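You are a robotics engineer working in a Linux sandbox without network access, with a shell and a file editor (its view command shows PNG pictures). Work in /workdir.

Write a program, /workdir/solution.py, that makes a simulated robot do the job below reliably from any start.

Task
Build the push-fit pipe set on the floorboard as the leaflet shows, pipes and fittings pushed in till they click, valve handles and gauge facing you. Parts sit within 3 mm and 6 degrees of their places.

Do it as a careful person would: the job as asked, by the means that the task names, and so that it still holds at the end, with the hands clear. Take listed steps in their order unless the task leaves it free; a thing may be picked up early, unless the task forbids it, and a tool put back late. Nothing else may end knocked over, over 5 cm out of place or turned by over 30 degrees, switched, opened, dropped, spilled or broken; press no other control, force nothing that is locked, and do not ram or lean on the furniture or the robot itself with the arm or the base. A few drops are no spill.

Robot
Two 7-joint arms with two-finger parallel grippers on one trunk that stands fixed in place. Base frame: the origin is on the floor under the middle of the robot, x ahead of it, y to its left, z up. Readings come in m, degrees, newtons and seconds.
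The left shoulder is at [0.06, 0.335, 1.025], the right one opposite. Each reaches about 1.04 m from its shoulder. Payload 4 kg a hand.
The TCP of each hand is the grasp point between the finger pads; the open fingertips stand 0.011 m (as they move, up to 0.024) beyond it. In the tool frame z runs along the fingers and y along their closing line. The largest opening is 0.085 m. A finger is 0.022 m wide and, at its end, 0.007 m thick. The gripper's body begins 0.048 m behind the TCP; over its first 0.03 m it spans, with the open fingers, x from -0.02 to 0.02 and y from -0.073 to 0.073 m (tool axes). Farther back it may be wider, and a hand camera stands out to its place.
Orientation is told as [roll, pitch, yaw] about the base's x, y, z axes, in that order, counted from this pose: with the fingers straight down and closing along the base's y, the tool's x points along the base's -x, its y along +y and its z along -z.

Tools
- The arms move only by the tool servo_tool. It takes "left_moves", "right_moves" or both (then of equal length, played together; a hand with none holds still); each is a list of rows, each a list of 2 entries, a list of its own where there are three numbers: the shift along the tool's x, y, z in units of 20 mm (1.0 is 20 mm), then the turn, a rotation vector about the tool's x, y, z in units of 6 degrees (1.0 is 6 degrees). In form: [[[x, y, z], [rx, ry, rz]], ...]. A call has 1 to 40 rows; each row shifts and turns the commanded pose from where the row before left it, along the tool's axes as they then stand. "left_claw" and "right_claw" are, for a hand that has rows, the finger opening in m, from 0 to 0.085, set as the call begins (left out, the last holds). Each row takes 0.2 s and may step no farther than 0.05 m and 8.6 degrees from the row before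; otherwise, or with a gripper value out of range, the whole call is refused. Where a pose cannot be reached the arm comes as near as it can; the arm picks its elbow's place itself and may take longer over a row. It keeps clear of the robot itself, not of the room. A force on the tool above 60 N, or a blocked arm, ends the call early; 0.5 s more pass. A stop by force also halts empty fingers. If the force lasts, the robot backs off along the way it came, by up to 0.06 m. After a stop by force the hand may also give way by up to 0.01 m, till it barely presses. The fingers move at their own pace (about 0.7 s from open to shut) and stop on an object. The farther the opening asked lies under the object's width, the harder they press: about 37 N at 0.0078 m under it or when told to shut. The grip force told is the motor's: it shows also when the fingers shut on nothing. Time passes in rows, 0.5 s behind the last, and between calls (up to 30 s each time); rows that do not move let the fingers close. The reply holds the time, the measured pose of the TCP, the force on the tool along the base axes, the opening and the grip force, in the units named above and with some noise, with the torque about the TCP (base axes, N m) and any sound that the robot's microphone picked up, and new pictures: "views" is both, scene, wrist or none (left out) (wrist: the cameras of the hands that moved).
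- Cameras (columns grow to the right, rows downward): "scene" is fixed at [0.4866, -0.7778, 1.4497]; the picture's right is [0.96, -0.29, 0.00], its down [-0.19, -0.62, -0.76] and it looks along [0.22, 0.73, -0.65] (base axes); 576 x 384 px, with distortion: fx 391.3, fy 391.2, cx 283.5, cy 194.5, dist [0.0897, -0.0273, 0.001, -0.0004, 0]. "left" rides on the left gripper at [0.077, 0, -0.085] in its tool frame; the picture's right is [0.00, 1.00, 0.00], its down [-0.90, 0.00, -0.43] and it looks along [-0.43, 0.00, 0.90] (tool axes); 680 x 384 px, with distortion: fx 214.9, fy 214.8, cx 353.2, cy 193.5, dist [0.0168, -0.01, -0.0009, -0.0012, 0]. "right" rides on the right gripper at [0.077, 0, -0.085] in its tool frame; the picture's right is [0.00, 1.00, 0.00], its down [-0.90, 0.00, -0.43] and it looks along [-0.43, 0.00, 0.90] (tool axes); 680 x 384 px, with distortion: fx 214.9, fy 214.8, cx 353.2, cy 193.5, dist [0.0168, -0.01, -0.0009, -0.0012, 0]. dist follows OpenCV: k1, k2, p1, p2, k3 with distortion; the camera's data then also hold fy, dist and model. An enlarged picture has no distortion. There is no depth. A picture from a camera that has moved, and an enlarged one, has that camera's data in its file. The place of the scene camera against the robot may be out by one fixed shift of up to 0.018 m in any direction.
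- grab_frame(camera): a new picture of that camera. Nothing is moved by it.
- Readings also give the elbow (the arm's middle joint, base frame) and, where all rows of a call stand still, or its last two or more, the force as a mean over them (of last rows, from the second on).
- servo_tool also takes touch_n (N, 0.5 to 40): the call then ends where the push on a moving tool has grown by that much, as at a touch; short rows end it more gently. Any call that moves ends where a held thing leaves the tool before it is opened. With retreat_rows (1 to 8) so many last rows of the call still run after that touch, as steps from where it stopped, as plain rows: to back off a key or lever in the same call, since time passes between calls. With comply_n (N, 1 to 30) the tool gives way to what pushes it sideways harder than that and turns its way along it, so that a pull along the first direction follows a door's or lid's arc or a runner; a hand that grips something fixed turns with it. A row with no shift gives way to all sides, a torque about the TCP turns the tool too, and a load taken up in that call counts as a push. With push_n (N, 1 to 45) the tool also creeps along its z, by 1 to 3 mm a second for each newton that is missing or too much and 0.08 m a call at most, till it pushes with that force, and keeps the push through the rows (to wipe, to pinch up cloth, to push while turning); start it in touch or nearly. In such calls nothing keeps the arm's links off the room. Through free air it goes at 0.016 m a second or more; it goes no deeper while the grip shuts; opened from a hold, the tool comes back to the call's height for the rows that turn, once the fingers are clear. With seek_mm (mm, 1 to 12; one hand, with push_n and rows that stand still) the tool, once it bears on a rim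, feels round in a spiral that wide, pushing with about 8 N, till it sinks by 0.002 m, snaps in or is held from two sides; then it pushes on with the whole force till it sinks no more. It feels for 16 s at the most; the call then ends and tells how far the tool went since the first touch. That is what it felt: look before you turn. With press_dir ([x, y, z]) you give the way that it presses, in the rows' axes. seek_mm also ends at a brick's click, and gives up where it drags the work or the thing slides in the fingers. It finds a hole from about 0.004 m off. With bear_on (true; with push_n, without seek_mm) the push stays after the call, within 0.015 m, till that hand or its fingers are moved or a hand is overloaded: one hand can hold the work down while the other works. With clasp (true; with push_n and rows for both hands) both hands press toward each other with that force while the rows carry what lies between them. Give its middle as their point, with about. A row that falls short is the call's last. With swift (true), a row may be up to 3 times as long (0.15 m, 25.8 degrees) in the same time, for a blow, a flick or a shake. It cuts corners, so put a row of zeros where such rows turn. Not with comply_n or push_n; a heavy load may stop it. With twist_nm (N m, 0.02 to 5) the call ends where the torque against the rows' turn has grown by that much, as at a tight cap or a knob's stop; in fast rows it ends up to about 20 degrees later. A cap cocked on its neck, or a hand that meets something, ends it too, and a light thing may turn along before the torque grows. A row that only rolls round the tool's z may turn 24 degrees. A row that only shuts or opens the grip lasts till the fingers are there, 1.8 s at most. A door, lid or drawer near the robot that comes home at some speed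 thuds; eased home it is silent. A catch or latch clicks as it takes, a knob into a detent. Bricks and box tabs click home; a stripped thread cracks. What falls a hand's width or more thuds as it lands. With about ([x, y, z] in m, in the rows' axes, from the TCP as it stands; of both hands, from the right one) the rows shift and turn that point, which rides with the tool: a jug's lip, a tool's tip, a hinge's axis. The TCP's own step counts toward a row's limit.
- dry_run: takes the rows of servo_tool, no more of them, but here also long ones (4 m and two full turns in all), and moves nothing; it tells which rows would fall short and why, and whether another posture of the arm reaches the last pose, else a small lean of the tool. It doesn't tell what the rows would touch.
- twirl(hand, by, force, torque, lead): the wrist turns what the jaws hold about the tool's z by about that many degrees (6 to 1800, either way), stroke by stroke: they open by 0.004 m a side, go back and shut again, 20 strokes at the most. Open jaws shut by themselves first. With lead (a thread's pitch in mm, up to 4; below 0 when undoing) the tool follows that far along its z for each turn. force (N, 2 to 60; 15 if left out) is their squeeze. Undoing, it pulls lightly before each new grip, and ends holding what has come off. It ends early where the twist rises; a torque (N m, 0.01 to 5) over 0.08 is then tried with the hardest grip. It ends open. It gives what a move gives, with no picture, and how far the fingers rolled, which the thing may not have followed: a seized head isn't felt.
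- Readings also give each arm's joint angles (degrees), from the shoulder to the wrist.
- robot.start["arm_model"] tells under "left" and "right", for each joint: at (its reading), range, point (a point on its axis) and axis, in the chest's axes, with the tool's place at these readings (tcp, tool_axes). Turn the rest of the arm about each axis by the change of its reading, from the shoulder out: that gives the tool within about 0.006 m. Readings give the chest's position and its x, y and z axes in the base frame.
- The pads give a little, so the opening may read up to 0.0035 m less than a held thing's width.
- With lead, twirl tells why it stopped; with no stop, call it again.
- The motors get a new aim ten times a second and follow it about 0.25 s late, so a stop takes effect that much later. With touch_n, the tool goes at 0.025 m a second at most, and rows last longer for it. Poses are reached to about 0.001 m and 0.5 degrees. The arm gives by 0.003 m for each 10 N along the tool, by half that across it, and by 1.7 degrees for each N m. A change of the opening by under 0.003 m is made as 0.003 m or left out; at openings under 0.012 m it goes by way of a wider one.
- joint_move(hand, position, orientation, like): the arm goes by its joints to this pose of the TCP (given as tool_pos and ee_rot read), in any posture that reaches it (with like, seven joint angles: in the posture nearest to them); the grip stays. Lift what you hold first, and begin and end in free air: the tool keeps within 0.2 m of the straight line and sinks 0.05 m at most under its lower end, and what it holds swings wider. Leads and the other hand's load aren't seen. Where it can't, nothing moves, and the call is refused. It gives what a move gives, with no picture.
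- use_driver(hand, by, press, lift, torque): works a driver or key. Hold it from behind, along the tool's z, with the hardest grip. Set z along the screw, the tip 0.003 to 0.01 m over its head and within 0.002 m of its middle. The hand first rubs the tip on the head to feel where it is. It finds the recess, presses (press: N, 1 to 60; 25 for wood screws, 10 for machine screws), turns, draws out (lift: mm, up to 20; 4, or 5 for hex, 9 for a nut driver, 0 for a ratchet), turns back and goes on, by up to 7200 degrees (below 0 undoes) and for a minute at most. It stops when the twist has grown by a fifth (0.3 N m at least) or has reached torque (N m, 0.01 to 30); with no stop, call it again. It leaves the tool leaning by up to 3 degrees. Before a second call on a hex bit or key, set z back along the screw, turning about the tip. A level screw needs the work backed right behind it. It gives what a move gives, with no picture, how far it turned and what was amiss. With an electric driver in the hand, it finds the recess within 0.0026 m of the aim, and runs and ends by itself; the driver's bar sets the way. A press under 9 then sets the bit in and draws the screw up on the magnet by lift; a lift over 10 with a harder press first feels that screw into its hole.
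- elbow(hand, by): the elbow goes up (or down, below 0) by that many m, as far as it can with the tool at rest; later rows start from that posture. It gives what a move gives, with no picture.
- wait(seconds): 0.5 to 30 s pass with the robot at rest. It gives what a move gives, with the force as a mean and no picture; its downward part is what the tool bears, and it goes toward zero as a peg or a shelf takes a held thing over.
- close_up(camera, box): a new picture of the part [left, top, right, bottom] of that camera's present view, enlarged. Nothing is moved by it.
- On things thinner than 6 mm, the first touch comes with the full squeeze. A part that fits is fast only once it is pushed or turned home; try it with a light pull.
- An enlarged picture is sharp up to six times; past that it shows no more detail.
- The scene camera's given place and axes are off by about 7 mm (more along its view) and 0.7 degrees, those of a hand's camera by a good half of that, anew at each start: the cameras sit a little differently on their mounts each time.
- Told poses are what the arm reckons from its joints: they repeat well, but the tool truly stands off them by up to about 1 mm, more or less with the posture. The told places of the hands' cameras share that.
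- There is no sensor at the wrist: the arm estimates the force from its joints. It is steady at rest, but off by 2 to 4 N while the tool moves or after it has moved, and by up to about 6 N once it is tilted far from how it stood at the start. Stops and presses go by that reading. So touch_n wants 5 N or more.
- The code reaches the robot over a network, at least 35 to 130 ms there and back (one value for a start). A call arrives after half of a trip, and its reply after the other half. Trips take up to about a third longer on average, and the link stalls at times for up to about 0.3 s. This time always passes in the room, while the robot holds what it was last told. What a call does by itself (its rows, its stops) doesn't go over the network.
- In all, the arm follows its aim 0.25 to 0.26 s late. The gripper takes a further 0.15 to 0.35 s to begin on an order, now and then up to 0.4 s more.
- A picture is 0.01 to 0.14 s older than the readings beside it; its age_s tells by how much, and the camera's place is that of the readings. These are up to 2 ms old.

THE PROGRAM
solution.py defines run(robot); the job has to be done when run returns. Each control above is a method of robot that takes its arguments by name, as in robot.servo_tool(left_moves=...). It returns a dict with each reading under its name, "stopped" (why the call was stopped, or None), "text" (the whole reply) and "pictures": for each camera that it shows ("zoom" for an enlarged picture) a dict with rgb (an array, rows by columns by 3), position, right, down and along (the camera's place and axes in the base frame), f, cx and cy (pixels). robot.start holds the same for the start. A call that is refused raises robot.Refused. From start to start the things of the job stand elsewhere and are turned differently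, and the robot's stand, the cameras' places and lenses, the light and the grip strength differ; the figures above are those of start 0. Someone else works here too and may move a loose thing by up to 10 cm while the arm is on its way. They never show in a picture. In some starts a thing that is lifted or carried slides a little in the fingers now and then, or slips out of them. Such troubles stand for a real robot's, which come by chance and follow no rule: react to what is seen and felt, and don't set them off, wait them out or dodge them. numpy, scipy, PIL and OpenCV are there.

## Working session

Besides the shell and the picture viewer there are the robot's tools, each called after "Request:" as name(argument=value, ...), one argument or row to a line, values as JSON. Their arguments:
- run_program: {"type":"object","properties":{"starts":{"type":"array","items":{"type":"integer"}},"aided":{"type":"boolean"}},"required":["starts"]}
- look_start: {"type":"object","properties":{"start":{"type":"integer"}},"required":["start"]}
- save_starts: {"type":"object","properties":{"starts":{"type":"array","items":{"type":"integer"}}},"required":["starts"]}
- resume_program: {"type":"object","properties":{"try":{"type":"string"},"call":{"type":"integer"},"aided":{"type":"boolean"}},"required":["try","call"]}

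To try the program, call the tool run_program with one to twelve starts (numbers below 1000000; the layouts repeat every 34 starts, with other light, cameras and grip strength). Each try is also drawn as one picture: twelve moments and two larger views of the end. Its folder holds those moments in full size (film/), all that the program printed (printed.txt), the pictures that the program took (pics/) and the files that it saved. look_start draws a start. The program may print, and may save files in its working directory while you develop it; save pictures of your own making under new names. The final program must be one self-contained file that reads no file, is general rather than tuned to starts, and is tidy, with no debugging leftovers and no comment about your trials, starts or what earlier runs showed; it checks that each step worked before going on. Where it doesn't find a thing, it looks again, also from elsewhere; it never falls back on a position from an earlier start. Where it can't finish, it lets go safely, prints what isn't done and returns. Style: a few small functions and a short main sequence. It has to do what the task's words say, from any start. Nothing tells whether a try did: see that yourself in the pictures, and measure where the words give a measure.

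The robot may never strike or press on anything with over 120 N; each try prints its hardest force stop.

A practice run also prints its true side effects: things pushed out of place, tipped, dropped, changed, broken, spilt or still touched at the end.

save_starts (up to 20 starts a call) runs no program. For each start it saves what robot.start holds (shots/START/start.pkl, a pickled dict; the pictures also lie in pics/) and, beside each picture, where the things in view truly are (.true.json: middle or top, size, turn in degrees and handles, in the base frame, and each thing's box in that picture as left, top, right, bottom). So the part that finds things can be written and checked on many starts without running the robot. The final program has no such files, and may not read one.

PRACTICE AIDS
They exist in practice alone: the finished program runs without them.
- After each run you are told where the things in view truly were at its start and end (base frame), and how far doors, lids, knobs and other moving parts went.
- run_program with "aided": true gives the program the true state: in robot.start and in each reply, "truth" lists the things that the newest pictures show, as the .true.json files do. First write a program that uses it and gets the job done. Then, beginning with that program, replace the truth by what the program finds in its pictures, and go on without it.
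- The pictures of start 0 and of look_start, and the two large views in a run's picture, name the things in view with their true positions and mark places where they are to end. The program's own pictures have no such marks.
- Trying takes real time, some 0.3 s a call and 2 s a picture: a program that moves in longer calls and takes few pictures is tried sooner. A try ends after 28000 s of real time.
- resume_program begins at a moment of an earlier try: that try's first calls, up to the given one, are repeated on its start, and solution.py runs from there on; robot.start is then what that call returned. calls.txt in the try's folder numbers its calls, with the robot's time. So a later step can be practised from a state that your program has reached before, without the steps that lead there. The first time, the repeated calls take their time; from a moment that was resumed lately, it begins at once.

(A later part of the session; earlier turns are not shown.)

View /workdir/pics/m.png

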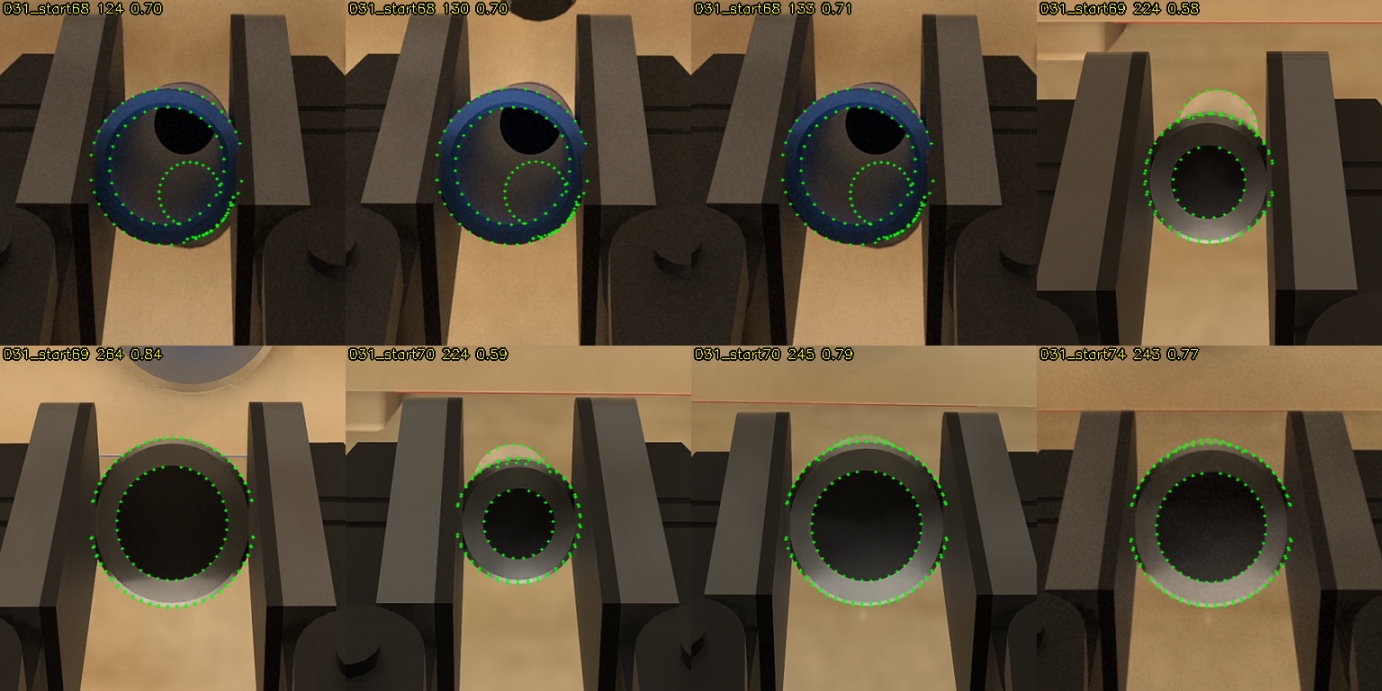

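```bash
cd /workdir && wc -l src/*.py && cat src/a_head.py src/b_models.py src/c_parts.py
```

```text
   81 src/a_head.py
  189 src/b_models.py
  140 src/c_parts.py
  235 src/d_vision.py
  128 src/d_wfind.py
  138 src/e_arm.py
  201 src/f_bench.py
  161 src/g_plan.py
  227 src/h_work.py
 1500 total
"""Builds the push-fit pipe set on the floorboard, in the order of the leaflet.

Every thing is found by fitting the edges of a simple solid model to pictures from the hand
cameras. Lengths are in m and angles in degrees; the models' measures are given in mm.
A pose is a 4 x 4 matrix. A part's frame has its origin at its foot, z up its axis and its
handle or dial towards -x.
"""
from collections import namedtuple
from contextlib import contextmanager
from copy import copy
from functools import cached_property, lru_cache
from itertools import islice, product

import cv2
import numpy as np
from scipy.spatial.transform import Rotation

MM = 0.001
UP = np.array([0.0, 0.0, 1.0])
inv = np.linalg.inv
norm = np.linalg.norm


class Trouble(Exception):
    """Something did not go as it should."""


@contextmanager
def tolerated():
    """Tells of a trouble and goes on."""
    try:
        yield
    except Trouble as trouble:
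        print(trouble)


# ---------------------------------------------------------------- poses

def pose(at=(0, 0, 0), roll=0, pitch=0, yaw=0):
    T = np.eye(4)
    T[:3, :3] = Rotation.from_euler('xyz', [roll, pitch, yaw], degrees=True).as_matrix()
    T[:3, 3] = at
    return T


def apply(T, points):
    return np.asarray(points) @ T[:3, :3].T + T[:3, 3]


def shifted(T, by):
    T = T.copy()
    T[:3, 3] += by
    return T


def turned(T, rotvec, about):
    """The pose turned about a point by a rotation vector (radians, outer axes)."""
    turn = np.eye(4)
    turn[:3, :3] = Rotation.from_rotvec(rotvec).as_matrix()
    return shifted(turn @ shifted(T, -about), about)


def turn_between(A, B):
    return Rotation.from_matrix(B[:3, :3] @ A[:3, :3].T).as_rotvec()


def angle_between(A, B):
    return np.degrees(norm(turn_between(A, B)))


def heading(v):
    return np.degrees(np.arctan2(v[1], v[0]))


def tilt(T):
    return np.degrees(np.arccos(np.clip(T[2, 2], -1, 1)))


def unit(v):
    return v / np.maximum(norm(v, axis=-1, keepdims=True), 1e-12)


# ---------------------------------------------------------------- models

def stroke(a, b, gap=1.2 * MM):
    """Points along a straight edge, each with the edge's direction."""
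    a, b = np.asarray(a, float), np.asarray(b, float)
    n = max(1, round(norm(b - a) / gap))
    points = a + (np.arange(n)[:, None] + 0.5) / n * (b - a)
    return np.hstack([points, np.tile(unit(b - a), (n, 1))])


def circle(radius, z, gap=1.2 * MM):
    """Points round a level circle, each with the circle's direction."""
    a = np.linspace(0, 2 * np.pi, max(1, round(2 * np.pi * radius / gap)), endpoint=False)
    c, s, o = np.cos(a), np.sin(a), np.zeros_like(a)
    return np.c_[radius * c, radius * s, o + z, -s, c, o]


class Lathe:
    """A turned solid: its (radius, height) outline, and the rims and flanks that show as edges."""
    GRID = 0.1 * MM

    def __init__(self, outline, rims=(), flanks=(), at=np.eye(4)):
        self.at, self.flanks = at, np.reshape(flanks, (-1, 3)) * MM
        self.rims = [circle(r * MM, z * MM) for r, z in rims]
        outline = np.array(outline) * MM
        cells = np.round(outline / self.GRID).astype(np.int32) + [0, 1]
        solid = cv2.fillPoly(np.zeros(cells.max(0)[::-1] + 2, np.uint8), [cells], 1)
        self.solid = cv2.erode(solid, np.ones((9, 9), np.uint8)) > 0
        stations = np.vstack([stroke(a, b, 6 * MM)[:, :2] for a, b in zip(outline, outline[1:])])
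        self.skin = np.vstack([circle(r, z, 6 * MM)[:, :3] for r, z in np.r_[outline, stations]])

    def edges(self, eye):
        found = list(self.rims)
        for r, low, high in self.flanks:
            spread = np.arccos(min(1, r / max(norm(eye[:2]), 1e-9)))
            for a in np.arctan2(eye[1], eye[0]) + np.array([-spread, spread]):
                x, y = r * np.cos(a), r * np.sin(a)
                found.append(stroke((x, y, low), (x, y, high)))
        return found

    def holds(self, P):
        row = np.clip(P[..., 2] / self.GRID + 1.5, 0, self.solid.shape[0] - 1)
        col = np.minimum(np.hypot(P[..., 0], P[..., 1]) / self.GRID + 0.5, self.solid.shape[1] - 1)
        return self.solid[row.astype(int), col.astype(int)]


class Block:
    """A box between two corners, with the lines and the level rings (x, y, z, radius) that show."""

    def __init__(self, low, high, lines=(), rings=()):
        self.at, self.low, self.high = np.eye(4), np.array(low) * MM, np.array(high) * MM
        self.lines = [stroke(*np.array(ends) * MM) for ends in lines]
        self.lines += [circle(r * MM, z * MM) + np.r_[x, y, 0, 0, 0, 0] * MM
                       for x, y, z, r in rings]
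        self.core = np.array([(self.low + 2.5 * MM, self.high - 2.5 * MM)])

    @cached_property
    def skin(self):
        axes = [np.linspace(a, b, int((b - a) / (7 * MM)) + 2) for a, b in zip(self.low, self.high)]
        grid = np.stack(np.meshgrid(*axes), -1).reshape(-1, 3)
        return grid[((grid == self.low) | (grid == self.high)).any(1)]

    def edges(self, eye):
        return self.lines

    def holds(self, P):
        return ((P > self.low + 0.4 * MM) & (P < self.high - 0.4 * MM)).all(-1)


class Model:
    """Solids that make up one thing, with spots on it that must have certain colours.

    It needs some of these colours in sight, and turns most readily about its pivot. Nothing of
    it shows under the height low, or behind the solids that are its covers.
    """

    def __init__(self, solids, spots=(), needs=1, pivot=(0, 0, 0), low=-np.inf):
        self.solids, self.pivot, self.low, self.covers = solids, np.array(pivot) * MM, low, []
        self.spots = [(colour, np.array(points, float) * MM) for colour, points in spots]
        self.needs = needs

    def but(self, **changes):
        model = copy(self)
        vars(model).update(changes)
        return model

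    def solids_at(self, T):
        moved = [copy(solid) for solid in self.solids]
        for solid in moved:
            solid.at = T @ solid.at
        return moved

    @cached_property
    def skin(self):
        return np.vstack([apply(solid.at, solid.skin) for solid in self.solids])

    def holds(self, P):
        return np.any([s.holds(apply(inv(s.at), P)) for s in self.solids + self.covers], axis=0)

    def shows(self, points, eye):
        steps = np.r_[1:40:1.2, 40:200:4][:, None, None] * MM
        hidden = self.holds(points + steps * unit(eye - points)).any(0)
        return ~hidden & (points[:, 2] >= self.low)

    def edges(self, eye):
        """Points and directions of the edges that are seen from this place."""
        points, ways = [], []
        for solid in self.solids:
            for edge in solid.edges(apply(inv(solid.at), eye)):
                points.append(apply(solid.at, edge[:, :3]))
                ways.append(edge[:, 3:] @ solid.at[:3, :3].T)
        points, ways = np.vstack(points), np.vstack(ways)
        seen = self.shows(points, eye)
        return points[seen], ways[seen]


# ---------------------------------------------------------------- the hand

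FINGERS_DOWN = np.diag([-1.0, 1.0, -1.0, 1.0])
NOMINAL_MOUNT = pose((0.077, 0, -0.085), roll=-25.45, yaw=90)
WIDEST = 0.085
LEVEL = 25  # the hand's lean at which its camera looks straight down


def leaning(at, lean=LEVEL, yaw=0, roll=0):
    """The tool pose whose fingers lean forward from straight down, with the camera on top."""
    return pose(at, roll=roll, yaw=180 + yaw) @ pose(pitch=lean) @ FINGERS_DOWN


def stance(tool):
    """The lean, yaw and roll of a tool pose."""
    x, y, z = tool[:3, :3].T
    return np.degrees(np.arctan2([x[2], y[0], y[2]], [-z[2], -y[1], norm(y[:2])]))


def way(A, B, step):
    """The tool poses on the straight way from one to another, both ends included."""
    a, b = (np.r_[T[:3, 3], stance(T)] for T in (A, B))
    n = max(1, norm(b[:3] - a[:3]) / step, norm(b[3:] - a[3:]) / 7)
    return [leaning(p[:3], *p[3:]) for p in np.linspace(a, b, int(np.ceil(n)) + 1)]


def fingertip(opening):
    """How far the fingertips stand beyond the TCP at this opening."""
    return np.sqrt(0.0575 ** 2 - (opening / 2 - 0.0057) ** 2) - 0.0333


def pad_edges(opening):
    """The edges of the finger pads that the hand's own camera sees, in the tool frame."""
    y, tip = opening / 2 / MM, fingertip(opening) / MM
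    lines = [[(11, y + 1.5, tip - 35), (11, y + 1.5, tip - 6)],
             [(11, y + 6.5, tip - 35), (11, y + 6.5, tip - 14)],
             [(11, y + 2, tip - 37.5), (11, y + 6, tip - 37.5)],
             [(11, y + 2, tip - 3.45), (11, y + 6, tip - 3.45)],
             [(-11, y, tip - 35), (-11, y, tip - 6)],
             [(-6.5, y, tip), (6.5, y, tip)]]
    return Model([Block((0, 0, 0), (0, 0, 0), np.array(lines) * [1, s, 1]) for s in (-1, 1)])


@lru_cache(64)
def hand_boxes(opening):
    """The low and high corners of boxes that enclose the hand, in the tool frame."""
    y, tip = opening / 2 / MM, fingertip(opening) / MM
    finger = np.array([((-11, y, tip - 38), (11, y + 8, tip)),
                       ((-8, y + 6, tip - 38), (8, y + 16, tip - 6)),
                       ((-19, y + 1, tip - 58), (19, y + 15, tip - 38)),
                       ((-14, y + 15, tip - 58), (14, y + 33, tip - 41)),
                       ((-20, max(y / 2, 8), -68), (20, min(y + 46, 74), tip - 58))])
    body = [((-20, -30, -64), (20, 30, -48)), ((-20, -71, -96), (20, 71, -64)),
            ((-39, -42, -150), (39, 42, -80)), ((-50, -50, -300), (50, 50, -150)),
            ((39, -22, -112), (100, 22, -66)), ((39, -48, -180), (78, 48, -130))]
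    return np.sort(np.vstack([finger, finger * [1, -1, 1], body]), axis=1) * MM


@lru_cache(64)
def hand_points(opening):
    """The corners and the middles of the hand's boxes, of their edges and of their faces."""
    shares = np.array(list(product((0, 0.5, 1), repeat=3)))
    return np.vstack([low + shares * (high - low) for low, high in hand_boxes(opening)])


def clearance(tool, opening, points):
    """How far the hand keeps from these points; below 0 where it would hit one."""
    P = apply(inv(tool), points)
    P = P[(np.abs(P[:, :2]) < 0.11).all(1) & (P[:, 2] < 0.05)]
    return min(np.maximum(low - P, P - high).max(1).min(initial=1)
               for low, high in hand_boxes(opening))


# ---------------------------------------------------------------- the parts and the leaflet

def ring(radius, z):
    return circle(radius, z, radius / 2)[:, :3]


class Kind:
    """A kind of part, with its measures in mm.

    The pads close on its width, from a wider gape, and reach down to one of the heights grips.
    In a rack, its foot is raised over the bench and sunk under the rack's top. It is let go with
    drop left to fall. Between the pads it may turn about its three axes by some play, in degrees.
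    Its marks are spots that tell its two ends apart.
    """

    def __init__(self, name, solids, spots, width, height, grips, raised=0, sunk=0, drop=0,
                 clicks=True, faces=False, play=(0.5, 2, 0.05), marks=()):
        self.name, self.clicks, self.faces, self.play = name, clicks, faces, play
        self.model = Model(solids, spots, 1 + faces, pivot=(0, 0, (grips[0] + height) / 2))
        self.marked = Model(solids, marks)
        self.colour = spots[0][0].replace('white', 'plain')
        self.grips, self.middle = np.array(grips) * MM, UP * height / 2 * MM
        self.width, self.gape, self.height, self.size, self.raised, self.sunk, self.drop = (
            np.array([width, width + 16, height, max(width, height), raised, sunk, drop]) * MM)


def pipe(size, colour, r, bore, length):
    body = Lathe([(0, 0), (r, 0), (r, length), (bore, length), (bore, 3), (0, 3)],
                 [(r, length - 0.5), (bore, length - 0.8), (r, 35.6), (r, 33.9), (r, 2.8),
                  (r - 1, 0), (bore - 0.1, 3)],
                 [(r, 3, length - 1)])
    spots = [(colour, np.vstack([ring(r - 0.9, z) for z in (length - 0.9, length - 20, 28)])),
             ('plain', ring(r - 3, 1.1))]
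    return Kind(f'{size} {colour} pipe', [body], spots, 2 * r, length, [length - 36], 6, 22,
                marks=[('dark', ring(r, 34.75))])


def collar(size, hole, r):
    body = Lathe([(hole + 1.6, 0), (r, 0), (r, 8), (r - 2, 11), (hole, 11), (hole, 2)],
                 [(hole + 0.15, 11), (r - 2, 11), (r, 7.6), (r, 0), (hole, 2.4), (hole + 1.6, 0)],
                 [(r, 0, 8)])
    spots = [('plain', np.r_[ring(hole + 5, 11), ring(hole + 5, 0)])]
    return Kind(f'{size} collar', [body], spots, 2 * r, 11, [1.5], clicks=False)


def insert(size, stem, r):
    body = Lathe([(0, 0), (stem - 1.2, 0), (stem, 2), (stem, 26), (r, 26), (r, 27.2),
                  (r - 0.7, 28.5), (0, 28.5)],
                 [(stem - 1.35, 28.5), (r, 27.2), (r, 26), (stem, 19.7), (stem, 17.8),
                  (stem, 2), (stem - 1.2, 0)],
                 [(stem, 2, 26)])
    spots = [('white', np.r_[ring(stem + 0.3, 28.5), ring(stem, 13), ring(2, 0)])]
    return Kind(f'{size} insert', [body], spots, 2 * r, 28.5, [19.5], 8, 8, 7.5,
                clicks=False, play=(0.5, 1, 0.05))


def stop_end():
    body = Lathe([(0, 20), (7.8, 20), (7.8, 3.1), (10, 0), (14, 0), (14, 20), (13.1, 20),
                  (13.1, 26), (9, 31), (0, 31)],
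                 [(9, 31), (13.1, 26), (14, 20), (14, 4.2), (13.9, 1), (13.9, 0), (10, 0),
                  (7.8, 3.1)],
                 [(13.95, 1, 19), (13.1, 20, 26)])
    spots = [('white', np.r_[ring(5, 31), ring(11, 28.6), ring(14, 12), ring(12, 0)])]
    return Kind('stop end', [body], spots, 28, 31, [4, 13])


def valve(colour):
    body = Lathe([(0, 23), (11.6, 23), (11.6, 3.3), (14, 0), (17.5, 0), (17.5, 24), (15.6, 24),
                  (15.6, 50), (17.5, 50), (17.5, 72), (14, 72), (11.6, 68.3), (11.6, 49), (0, 49)],
                 [(17.4, 72), (14, 72), (11.6, 68.3), (17.5, 70), (17.5, 66.9), (17.3, 50),
                  (17.5, 24), (17.4, 4.1), (17.4, 1.1), (17.3, 0), (14, 0), (11.6, 3.3)],
                 [(17.45, 1, 23), (15.6, 25, 49), (17.45, 51, 71)])
    handle = Lathe([(0, 21), (4.8, 21), (4.8, 51), (0, 51)], [(5, 50.6), (5, 21.4)],
                   [(5.2, 23, 49)], pose((-26.8 * MM, 0, 0)))
    spots = [('plain', np.r_[ring(15.7, 72), ring(17.5, 58), ring(17.5, 14), ring(15.7, 0)]),
             (colour, np.r_[ring(2, 51), ring(4.8, 44), ring(4.8, 28), ring(2, 21)] - [27, 0, 0])]
    return Kind(f'{colour} valve', [body, handle], spots, 35, 72, [44, 60],
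                faces=True, play=(0.5, 2, 4))


def gauge_loop():
    dial = pose((11 * MM, 0, 89 * MM), pitch=-90)
    gauge = Lathe([(0, 0), (21.3, 0), (21.3, 22), (0, 22)], [(21.2, 0), (19.1, 22)],
                  [(21.3, 1, 21)], dial)
    bar = Lathe([(0, 0), (11, 0), (11, 33), (12, 33), (12, 59), (11, 59), (11, 92), (0, 92)],
                [(11.5, 33), (11.5, 59)], [(10.8, 10, 32), (12.1, 33, 59), (10.8, 60, 82)],
                pose((0, 46 * MM, 45 * MM), roll=90))
    legs = [Lathe([(0, 0), (11, 0), (11, 26), (12, 26), (12, 29), (11, 29), (11, 45), (0, 45)],
                  [(12, 29), (11, 1)], [(10.95, 1, 26)], pose((0, y * MM, 0))) for y in (-43, 43)]
    spots = [('copper', [(x, y, 45 + z) for y in (-32, -22, 22, 32)
                         for x, z in ((-11, 0), (-7.8, 7.8), (0, 11), (7.8, 7.8), (11, 0))]),
             ('white', apply(dial, ring(11, 22) * MM) / MM),
             ('dark', apply(dial, ring(11, 0) * MM) / MM)]
    return Kind('gauge loop', [gauge, bar, *legs], spots, 43, 110, [68], 6, 14,
                faces=True, play=(3, 2, 1))


HOLES = (118, 43, -43, -118)
BOARD_HEIGHT = 58 * MM
BOARD = Model([Block((-48, -168, -58), (48, 168, -12)),
               Block((-40, -165, -58), (40, 165, 0),
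                     [[(40 * s, -165, 0), (40 * s, 165, 0)] for s in (-1, 1)]
                     + [[(-40, 165 * s, 0), (40, 165 * s, 0)] for s in (-1, 1)],
                     [(0, y, 0, r) for y, r in zip(HOLES, (9.5, 13, 13, 9.5))]
                     + [(x, y, 1, 4) for x in (-27, 27) for y in (-154, 154)])])
LEAFLET_ROOM = Model([Block((180, -260, -58), (185, 210, 30)),
                      Block((210, -260, 30), (215, 210, 130)),
                      Block((240, -260, 130), (245, 210, 240))])

PIPES = (pipe('thin', 'red', 7.5, 5.65, 88), pipe('wide', 'red', 11, 8.75, 112),
         pipe('wide', 'blue', 11, 8.75, 112), pipe('thin', 'blue', 7.5, 5.65, 88))
COLLARS = collar('thin', 8.05, 20.5), collar('wide', 11.55, 24)
INSERTS = insert('thin', 5.35, 7.3), insert('wide', 8.5, 10.8)
STOP_END, VALVES, LOOP = stop_end(), (valve('red'), valve('blue')), gauge_loop()

Step = namedtuple('Step', 'kind seat depth host')


def leaflet():
    """The steps in their order, all in the board's frame.

    Each has a part, its seat, how deep that lies under the mouth that it enters, and what shows
    of the parts that take it.
    """
    def step(kind, y, depth, hosts):
        mouth = max((host.seat[2, 3] + host.kind.height for host in hosts), default=0)
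        solids = [solid for host in hosts for solid in host.kind.model.solids_at(host.seat)]
        shown = max((host.seat[2, 3] + host.depth + 0.012 * (host.kind in PIPES)
                     for host in hosts), default=0)
        host = Model(solids, pivot=(0, y, mouth / MM), low=shown) if hosts else BOARD
        return Step(kind, pose((0, y * MM, mouth - depth * MM)), depth * MM, host)

    pipes = [step(kind, y, 34, []) for kind, y in zip(PIPES, HOLES)]
    sizes = list(zip((0, 1, 1, 0), HOLES, pipes))
    collars = [step(COLLARS[i], y, below.kind.height / MM - 34, [below]) for i, y, below in sizes]
    inserts = [step(INSERTS[i], y, 26, [below]) for i, y, below in sizes]
    stop_ends = [step(STOP_END, HOLES[i], 19.5, [inserts[i]]) for i in (0, 3)]
    valves = [step(kind, HOLES[i], 23, [inserts[i]]) for i, kind in zip((1, 2), VALVES)]
    return pipes + collars + inserts + stop_ends + valves + [step(LOOP, 0, 21.5, valves)]
```

```bash
cd /workdir && cat src/e_arm.py src/f_bench.py
```

```text
# ---------------------------------------------------------------- an arm

STILL = [[0, 0, 0], [0, 0, 0]]


def rows_between(A, B, step):
    """The rows that take the tool straight from one pose to another."""
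    poses = way(A, B, step)
    moves = [inv(before) @ after for before, after in zip(poses, poses[1:])]
    return [[(D[:3, 3] / 0.02).tolist(), (np.degrees(turn_between(np.eye(4), D)) / 6).tolist()]
            for D in moves]


class Arm:
    """One arm with its hand and camera.

    held is the thing in the hand, in the tool frame; parted is where the last one left the
    hand; balked are the poses at which the arm has had trouble.
    """

    def __init__(self, robot, side):
        start = robot.start
        self.robot, self.side, self.outward = robot, side, 1 if side == 'left' else -1
        self.shoulder = (np.array(start['arm_model'][side]['point'][1]) @ start['chest axes']
                         + start['chest position'])
        self.lens, self.mount = start['pictures'][side], NOMINAL_MOUNT
        self.screens, self.wood = [], None
        self.held, self.parted, self.clicked, self.balked = None, None, False, []
        self.read(start)

    def read(self, reply):
        side = self.side
        self.tool = pose(reply[f'{side}_tool_pos'], *reply[f'{side}_ee_rot']) @ FINGERS_DOWN
        self.opening, self.joints = reply[f'{side}_grip_width'], reply[f'{side}_joint angles']
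        self.stopped = reply['stopped']
        self.clicked |= 'snap' in reply['text']

    def call(self, control, **arguments):
        try:
            return getattr(self.robot, control)(**arguments)
        except self.robot.Refused as refusal:
            raise Trouble(f'{control} was refused: {refusal}') from refusal

    def balk(self, goal, why):
        self.balked.append(goal)
        raise Trouble(f'the {self.side} hand {why}')

    @property
    def part(self):
        """The pose of the held part in the base frame."""
        return self.tool @ self.held.T

    @property
    def wound_up(self):
        return min(self.joints[1], self.joints[5]) < 5 or max(np.abs(self.joints[::2])) > 90

    def unwind(self):
        """Takes the plain posture, with the elbow up, where the tool stands."""
        turn = Rotation.from_matrix((self.tool @ FINGERS_DOWN)[:3, :3])
        with tolerated():
            self.read(self.call('joint_move', hand=self.side, position=self.tool[:3, 3].tolist(),
                                orientation=turn.as_euler('xyz', degrees=True).tolist(),
                                like=[0, 20, 0, 95, 0, 40, 0]))

    def servo(self, rows, claw=None, **how):
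        if claw is not None:
            how[f'{self.side}_claw'] = float(np.clip(claw, 0, WIDEST))
        self.read(self.call('servo_tool', **{f'{self.side}_moves': rows}, **how))
        if self.held and (self.opening < self.held.kind.width - 8 * MM
                          or 'left the tool' in str(self.stopped)):
            name, self.parted, self.held = self.held.kind.name, self.tool[:3, 3], None
            raise Trouble(f'the {name} slipped out of the fingers')

    def move(self, goal, step=0.035, **how):
        """Goes straight to the pose, through free air."""
        rows = rows_between(self.tool, goal, step) + [STILL] * 2
        for i in range(0, len(rows), 40):
            self.servo(rows[i:i + 40], **how)
            if self.stopped:
                self.balk(goal, f'was stopped: {self.stopped}')
        if norm(self.tool[:3, 3] - goal[:3, 3]) > 0.01 or angle_between(self.tool, goal) > 6:
            self.balk(goal, f'does not reach {np.round(goal[:3, 3], 2)}')

    def rise(self, by):
        self.move(shifted(self.tool, UP * by), step=0.02)

    def feel(self, goal):
        """Goes slowly towards the pose till it touches something: how far it stays short."""
        self.servo(rows_between(self.tool, goal, 0.005)[:40], touch_n=8)
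        return norm(self.tool[:3, 3] - goal[:3, 3])

    def press(self, *forces):
        """Presses straight down, giving way sideways, with one force after the other.

        It eases off at a click or after the last.
        """
        down = (-self.tool[2, :3]).tolist()
        for force in forces:
            if not self.clicked:
                self.servo([STILL] * 10, push_n=force, comply_n=3, press_dir=down)
        self.servo([STILL] * 5, push_n=1, comply_n=2, press_dir=down)

    def set_fingers(self, opening):
        if self.held:
            self.parted, self.held = self.tool[:3, 3], None
        self.servo([STILL], claw=opening)

    def picture(self, point, size):
        """An enlarged picture round the point that is so many m high."""
        q = apply(inv(self.tool @ self.mount), point)
        full, f = np.array(self.lens['rgb'].shape[1::-1]), self.lens['f']
        half = full / 2 * np.clip(f * size / q[2] / full[1], 1 / 6, 1)
        middle = np.clip(q[:2] / q[2] * f + (self.lens['cx'], self.lens['cy']), half, full - half)
        box = np.round(np.r_[middle - half, middle + half]).astype(int).tolist()
        return self.call('close_up', camera=self.side, box=box)['pictures']['zoom']

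    def look(self, point, size):
        screens = [(self.tool, hand_boxes(self.opening)), *self.screens]
        return View(self.picture(point, size), self.tool @ self.mount, screens, self.wood)

    def wake(self):
        """Brings the camera on top, over the bench, and finds how it sits on the hand."""
        goal = leaning((0.6, 0.3 * self.outward, max(self.tool[2, 3], 1.0)))
        joints = self.robot.start['arm_model'][self.side]
        wound = joints['at'][-1] * np.dot(joints['axis'][-1], joints['tool_axes'][2])
        roll = (heading(goal[:3, 0] @ self.tool[:3, :3]) + wound + 180) % 360 - 180 - wound
        self.servo([[[0, 0, 0], [0, 0, roll / 6 / 16]]] * 16, claw=WIDEST)
        for back in (0, 0.03, -0.03):
            self.move(shifted(goal, (-back, 0, 0)))
            pictures = [self.picture(apply(self.tool, (0, y, -0.006)), size)
                        for y, size in ((0, 1), (-0.04, 0.046), (0.04, 0.046))]
            score, mount = camera_mount(pictures, self.opening)
            if score > 0.5:
                self.mount = mount
                return
        raise Trouble(f'the {self.side} camera does not show its own fingers')


# ---------------------------------------------------------------- the bench

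OVERHEAD = 0.33  # the camera's height over the bench when it looks for parts
EITHER_SIDE = (-0.03, 0.06), (-0.09, -0.06)
DEPTH = 0.18  # how far the bench is free behind the board's middle


def find_board(arms):
    """The pose of the board's top, from the whole pictures of both hands."""
    for shift in ((0, 0, 0), (0.03, 0, 0.06), (-0.05, 0, -0.03)):
        views = []
        for arm in arms:
            arm.move(shifted(arm.tool, shift))
            views.append(arm.look(apply(arm.tool @ arm.mount, UP), 9))
        x, y, height = views[0].eye
        starts = [slide(views[0], BOARD, pose((x + 0.1, y, height - depth), yaw=yaw), 1)[0]
                  for depth in np.geomspace(0.22, 0.48, 24) for yaw in range(-12, 13, 3)]
        score, T = best_of(fit(views, BOARD, start.T, (20, 20, 20, 0.01, 0.01, 5))
                           for start in sorted(starts, key=lambda start: -start.score)[:4])
        if score > 0.4:
            return T
    raise Trouble('the floorboard is not in sight')


def cells(points):
    """The places of these points on a map of the room that has a cell for each square cm."""
    return tuple(np.clip(np.round(points[:, :2] / 0.01).astype(int) + (0, 100), 0, 199).T)


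class Bench:
    """What is known of the board, of the parts built on it and of the loose parts.

    Parts of the upset kinds may have fallen over.
    """

    def __init__(self, arms, steps):
        self.arms, self.steps, self.board = arms, steps, find_board(arms)
        self.built, self.loose, self.racks, self.upset = [], [], [], set()
        views = self.tour((0, 0))
        self.board = fit(views, BOARD, self.board, (5, 5, 5, 0.01, 0.01, 1)).T
        for view in views:
            self.notice(view)
        self.racks = [rack for kinds in (PIPES, INSERTS, (LOOP,)) for rack in self.racks_of(kinds)]
        for arm in arms:
            arm.screens = [(self.board, BOARD.solids[1].core)]
            arm.screens += [(np.eye(4), rack.core) for rack in self.racks]

    @property
    def top(self):
        return self.board[2, 3] - BOARD_HEIGHT

    @property
    def wanted(self):
        return [step.kind for step in self.steps[len(self.built):]]

    @property
    def build(self):
        """The board with the parts on it, as one model in the base frame."""
        parts = [solid for thing in self.built for solid in thing.kind.model.solids_at(thing.T)]
        return Model(BOARD.solids_at(self.board) + parts)

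    def racks_of(self, kinds):
        """The box that encloses the rack of these kinds, if they have been seen."""
        count = sum(kind in kinds for kind in self.wanted)
        things = [thing for thing in self.loose if thing.kind in kinds][:count]
        feet = [(thing.T @ solid.at)[:3, 3] for thing in things
                for solid in thing.kind.model.solids if solid.at[2, 3] == 0]
        if feet:
            low, high = np.min(feet, axis=0) - 0.0185, np.max(feet, axis=0) + 0.0185
            low[2], high[2] = self.top, self.top + kinds[0].raised + kinds[0].sunk
            yield Block(low / MM, high / MM)

    def obstacles(self, but=None):
        loose = [skin_of(thing) for thing in self.loose if not (but and same(thing, but))]
        return np.vstack([self.build.skin, apply(self.board, LEAFLET_ROOM.skin),
                          *(rack.skin for rack in self.racks), *loose])

    def hop(self, arm, goal, **how):
        """Takes the hand up, across over all that is in between, and down to the pose."""
        points, relief = self.obstacles(), np.full((200, 200), self.top)
        np.maximum.at(relief, cells(points), points[:, 2])
        relief = cv2.dilate(relief, np.ones((9, 9), np.uint8))
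        load = np.vstack([hand_points(arm.opening)] + ([skin_of(arm.held)] if arm.held else []))
        height = 0.018 + max((relief[cells(apply(T, load))] - load @ T[2, :3]).max()
                             for T in way(arm.tool, goal, 0.02))
        if height > arm.tool[2, 3] + 0.005:
            arm.rise(height - arm.tool[2, 3])
        if height > goal[2, 3] + 0.005:
            arm.move(shifted(goal, UP * (height - goal[2, 3])), **how)
        arm.move(goal, **how)

    def park(self, arm):
        goal = leaning((0.6, 0.42 * arm.outward, self.top + 0.32))
        if norm(arm.tool[:3, 3] - goal[:3, 3]) > 0.02 or angle_between(arm.tool, goal) > 10:
            self.hop(arm, goal)
            if arm.wound_up:
                arm.unwind()

    def travel(self, arm, goal, **how):
        """Gets the other arm out of the way and takes this one to the pose."""
        self.park(next(other for other in self.arms if other is not arm))
        self.hop(arm, goal, **how)

    def overlook(self, point, offset=(-0.06, 0), size=0.3):
        """A view of the point, from high above a place that is so far off it."""
        arm = min(self.arms, key=lambda arm: norm(arm.shoulder - point))
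        if arm.wound_up:
            self.park(arm)
        x, y = point[:2] + offset
        eye = np.clip(x, *self.board[0, 3] + (-0.2, 0.06)), y, self.top + OVERHEAD
        tool = leaning((0, 0, 0))
        self.travel(arm, shifted(tool, eye - apply(tool, arm.mount[:3, 3])), claw=WIDEST)
        view = arm.look(point, size)
        arm.wood = view.wood
        return view

    def tour(self, offset):
        """Views of the whole bench on both sides of the board."""
        middle = np.r_[self.board[:2, 3] + offset, self.top]
        return [self.overlook(middle + (x, y * arm.outward, 0), (-0.08, 0)) for arm in self.arms
                for x, y in ((-0.06, 0.42), (0.1, 0.42), (0.1, 0.2), (-0.06, 0.2))]

    def standing(self, view, kind):
        """The loose parts of this kind that stand in the view."""
        model, build = kind.model.but(low=kind.sunk), self.build
        for guess in standing_guesses(view, kind, self.top + kind.raised):
            crown = apply(guess, ring(kind.width / 2, kind.height))
            if (guess[0, 3] < self.board[0, 3] + DEPTH and view.tint(model, guess) > 0.2
                    and build.shows(crown, view.eye).mean() > 0.7):
                reach = 0.012 if kind is LOOP else 0.004
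                score, T = locate(view, model, [guess], reach, at_rest(kind, 20))
                yield Thing(kind, T, score * min(1, view.tint(model, T) / 0.7))

    def notice(self, view):
        """Brings the list of loose parts up to date: those of them that the view shows."""
        def top(thing):
            return apply(thing.T, UP * thing.kind.height)

        def faded(thing):
            in_sight = view.sees(np.array([middle_of(thing), top(thing)])).all()
            return thing._replace(score=thing.score * (0.85 if in_sight else 1))

        seen = [thing for kind in dict.fromkeys(self.wanted) for thing in self.standing(view, kind)]
        seen = sift(seen, lambda a, b: norm(view.project(top(a)) - view.project(top(b))) < 8)
        self.loose = sift(seen + [faded(thing) for thing in self.loose], overlap)
        return [thing for thing in seen if any(same(thing, other) for other in self.loose)]

    def forget(self, thing):
        self.loose = [other for other in self.loose if not same(thing, other)]

    def study(self, kind, point):
        """The loose part of this kind, if any, that two close looks show at this point."""
        views = [self.overlook(point, offset, 0.1 + 0.8 * kind.size) for offset in EITHER_SIDE]
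        thing = examine(views, kind, point)
        built = any(norm(middle_of(other) - middle_of(thing)) < 0.008 for other in self.built)
        if thing.score > 0.5 and not built:
            self.forget(thing)
            self.loose.append(thing)
            yield thing

    def comb(self, kind, views, near):
        """The parts of this kind that are found where the views show its colour."""
        axes = np.arange(-0.21, DEPTH, 0.004), np.arange(-0.62, 0.62, 0.004), np.r_[-52:40:7] * MM
        grid = apply(self.board, np.stack(np.meshgrid(*axes, indexing='ij'), -1))
        known = [apply(self.board, LEAFLET_ROOM.skin), *map(skin_of, self.loose + self.built)]
        likely = sorted(islice(blots(views, kind, known, grid), 15),
                        key=lambda blot: (0.15 + norm((blot[0] - near)[:2])) / blot[1])
        for point, _ in likely[:5]:
            yield from self.study(kind, point)

    def hunt(self, kind, point):
        """The parts of this kind, fallen over or not, that have newly come near this point."""
        point = np.r_[point[:2], self.top]
        yield from self.comb(kind, [self.overlook(point, side, 0.4) for side in EITHER_SIDE], point)

    def search(self, kind, near):
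        """Looks ever wider for loose parts of this kind, by choice those near this point."""
        def ranked(things):
            return sorted((thing for thing in things if thing.kind is kind), key=lambda thing:
                          0.3 * norm(middle_of(thing) - near) - min(thing.score, 0.7))

        for arm in self.arms:
            point, arm.parted = arm.parted, None
            if point is not None:
                yield from self.hunt(kind, point)
        for offset in (None, (0, 0), (0.04, 0.07), (-0.04, -0.07)):
            views = self.tour(offset) if offset else []
            for view in views:
                self.notice(view)
            for known in ranked(self.loose):
                for thing in ranked(self.notice(self.overlook(known.T[:3, 3]))):
                    if kind in self.upset:
                        yield from self.study(kind, middle_of(thing))
                    if kind not in self.upset or (kind.sunk and thing.score > 0.6):
                        yield thing
                self.forget(known)
                yield from self.hunt(kind, middle_of(known))
            if views:
                yield from self.comb(kind, views, near)
```

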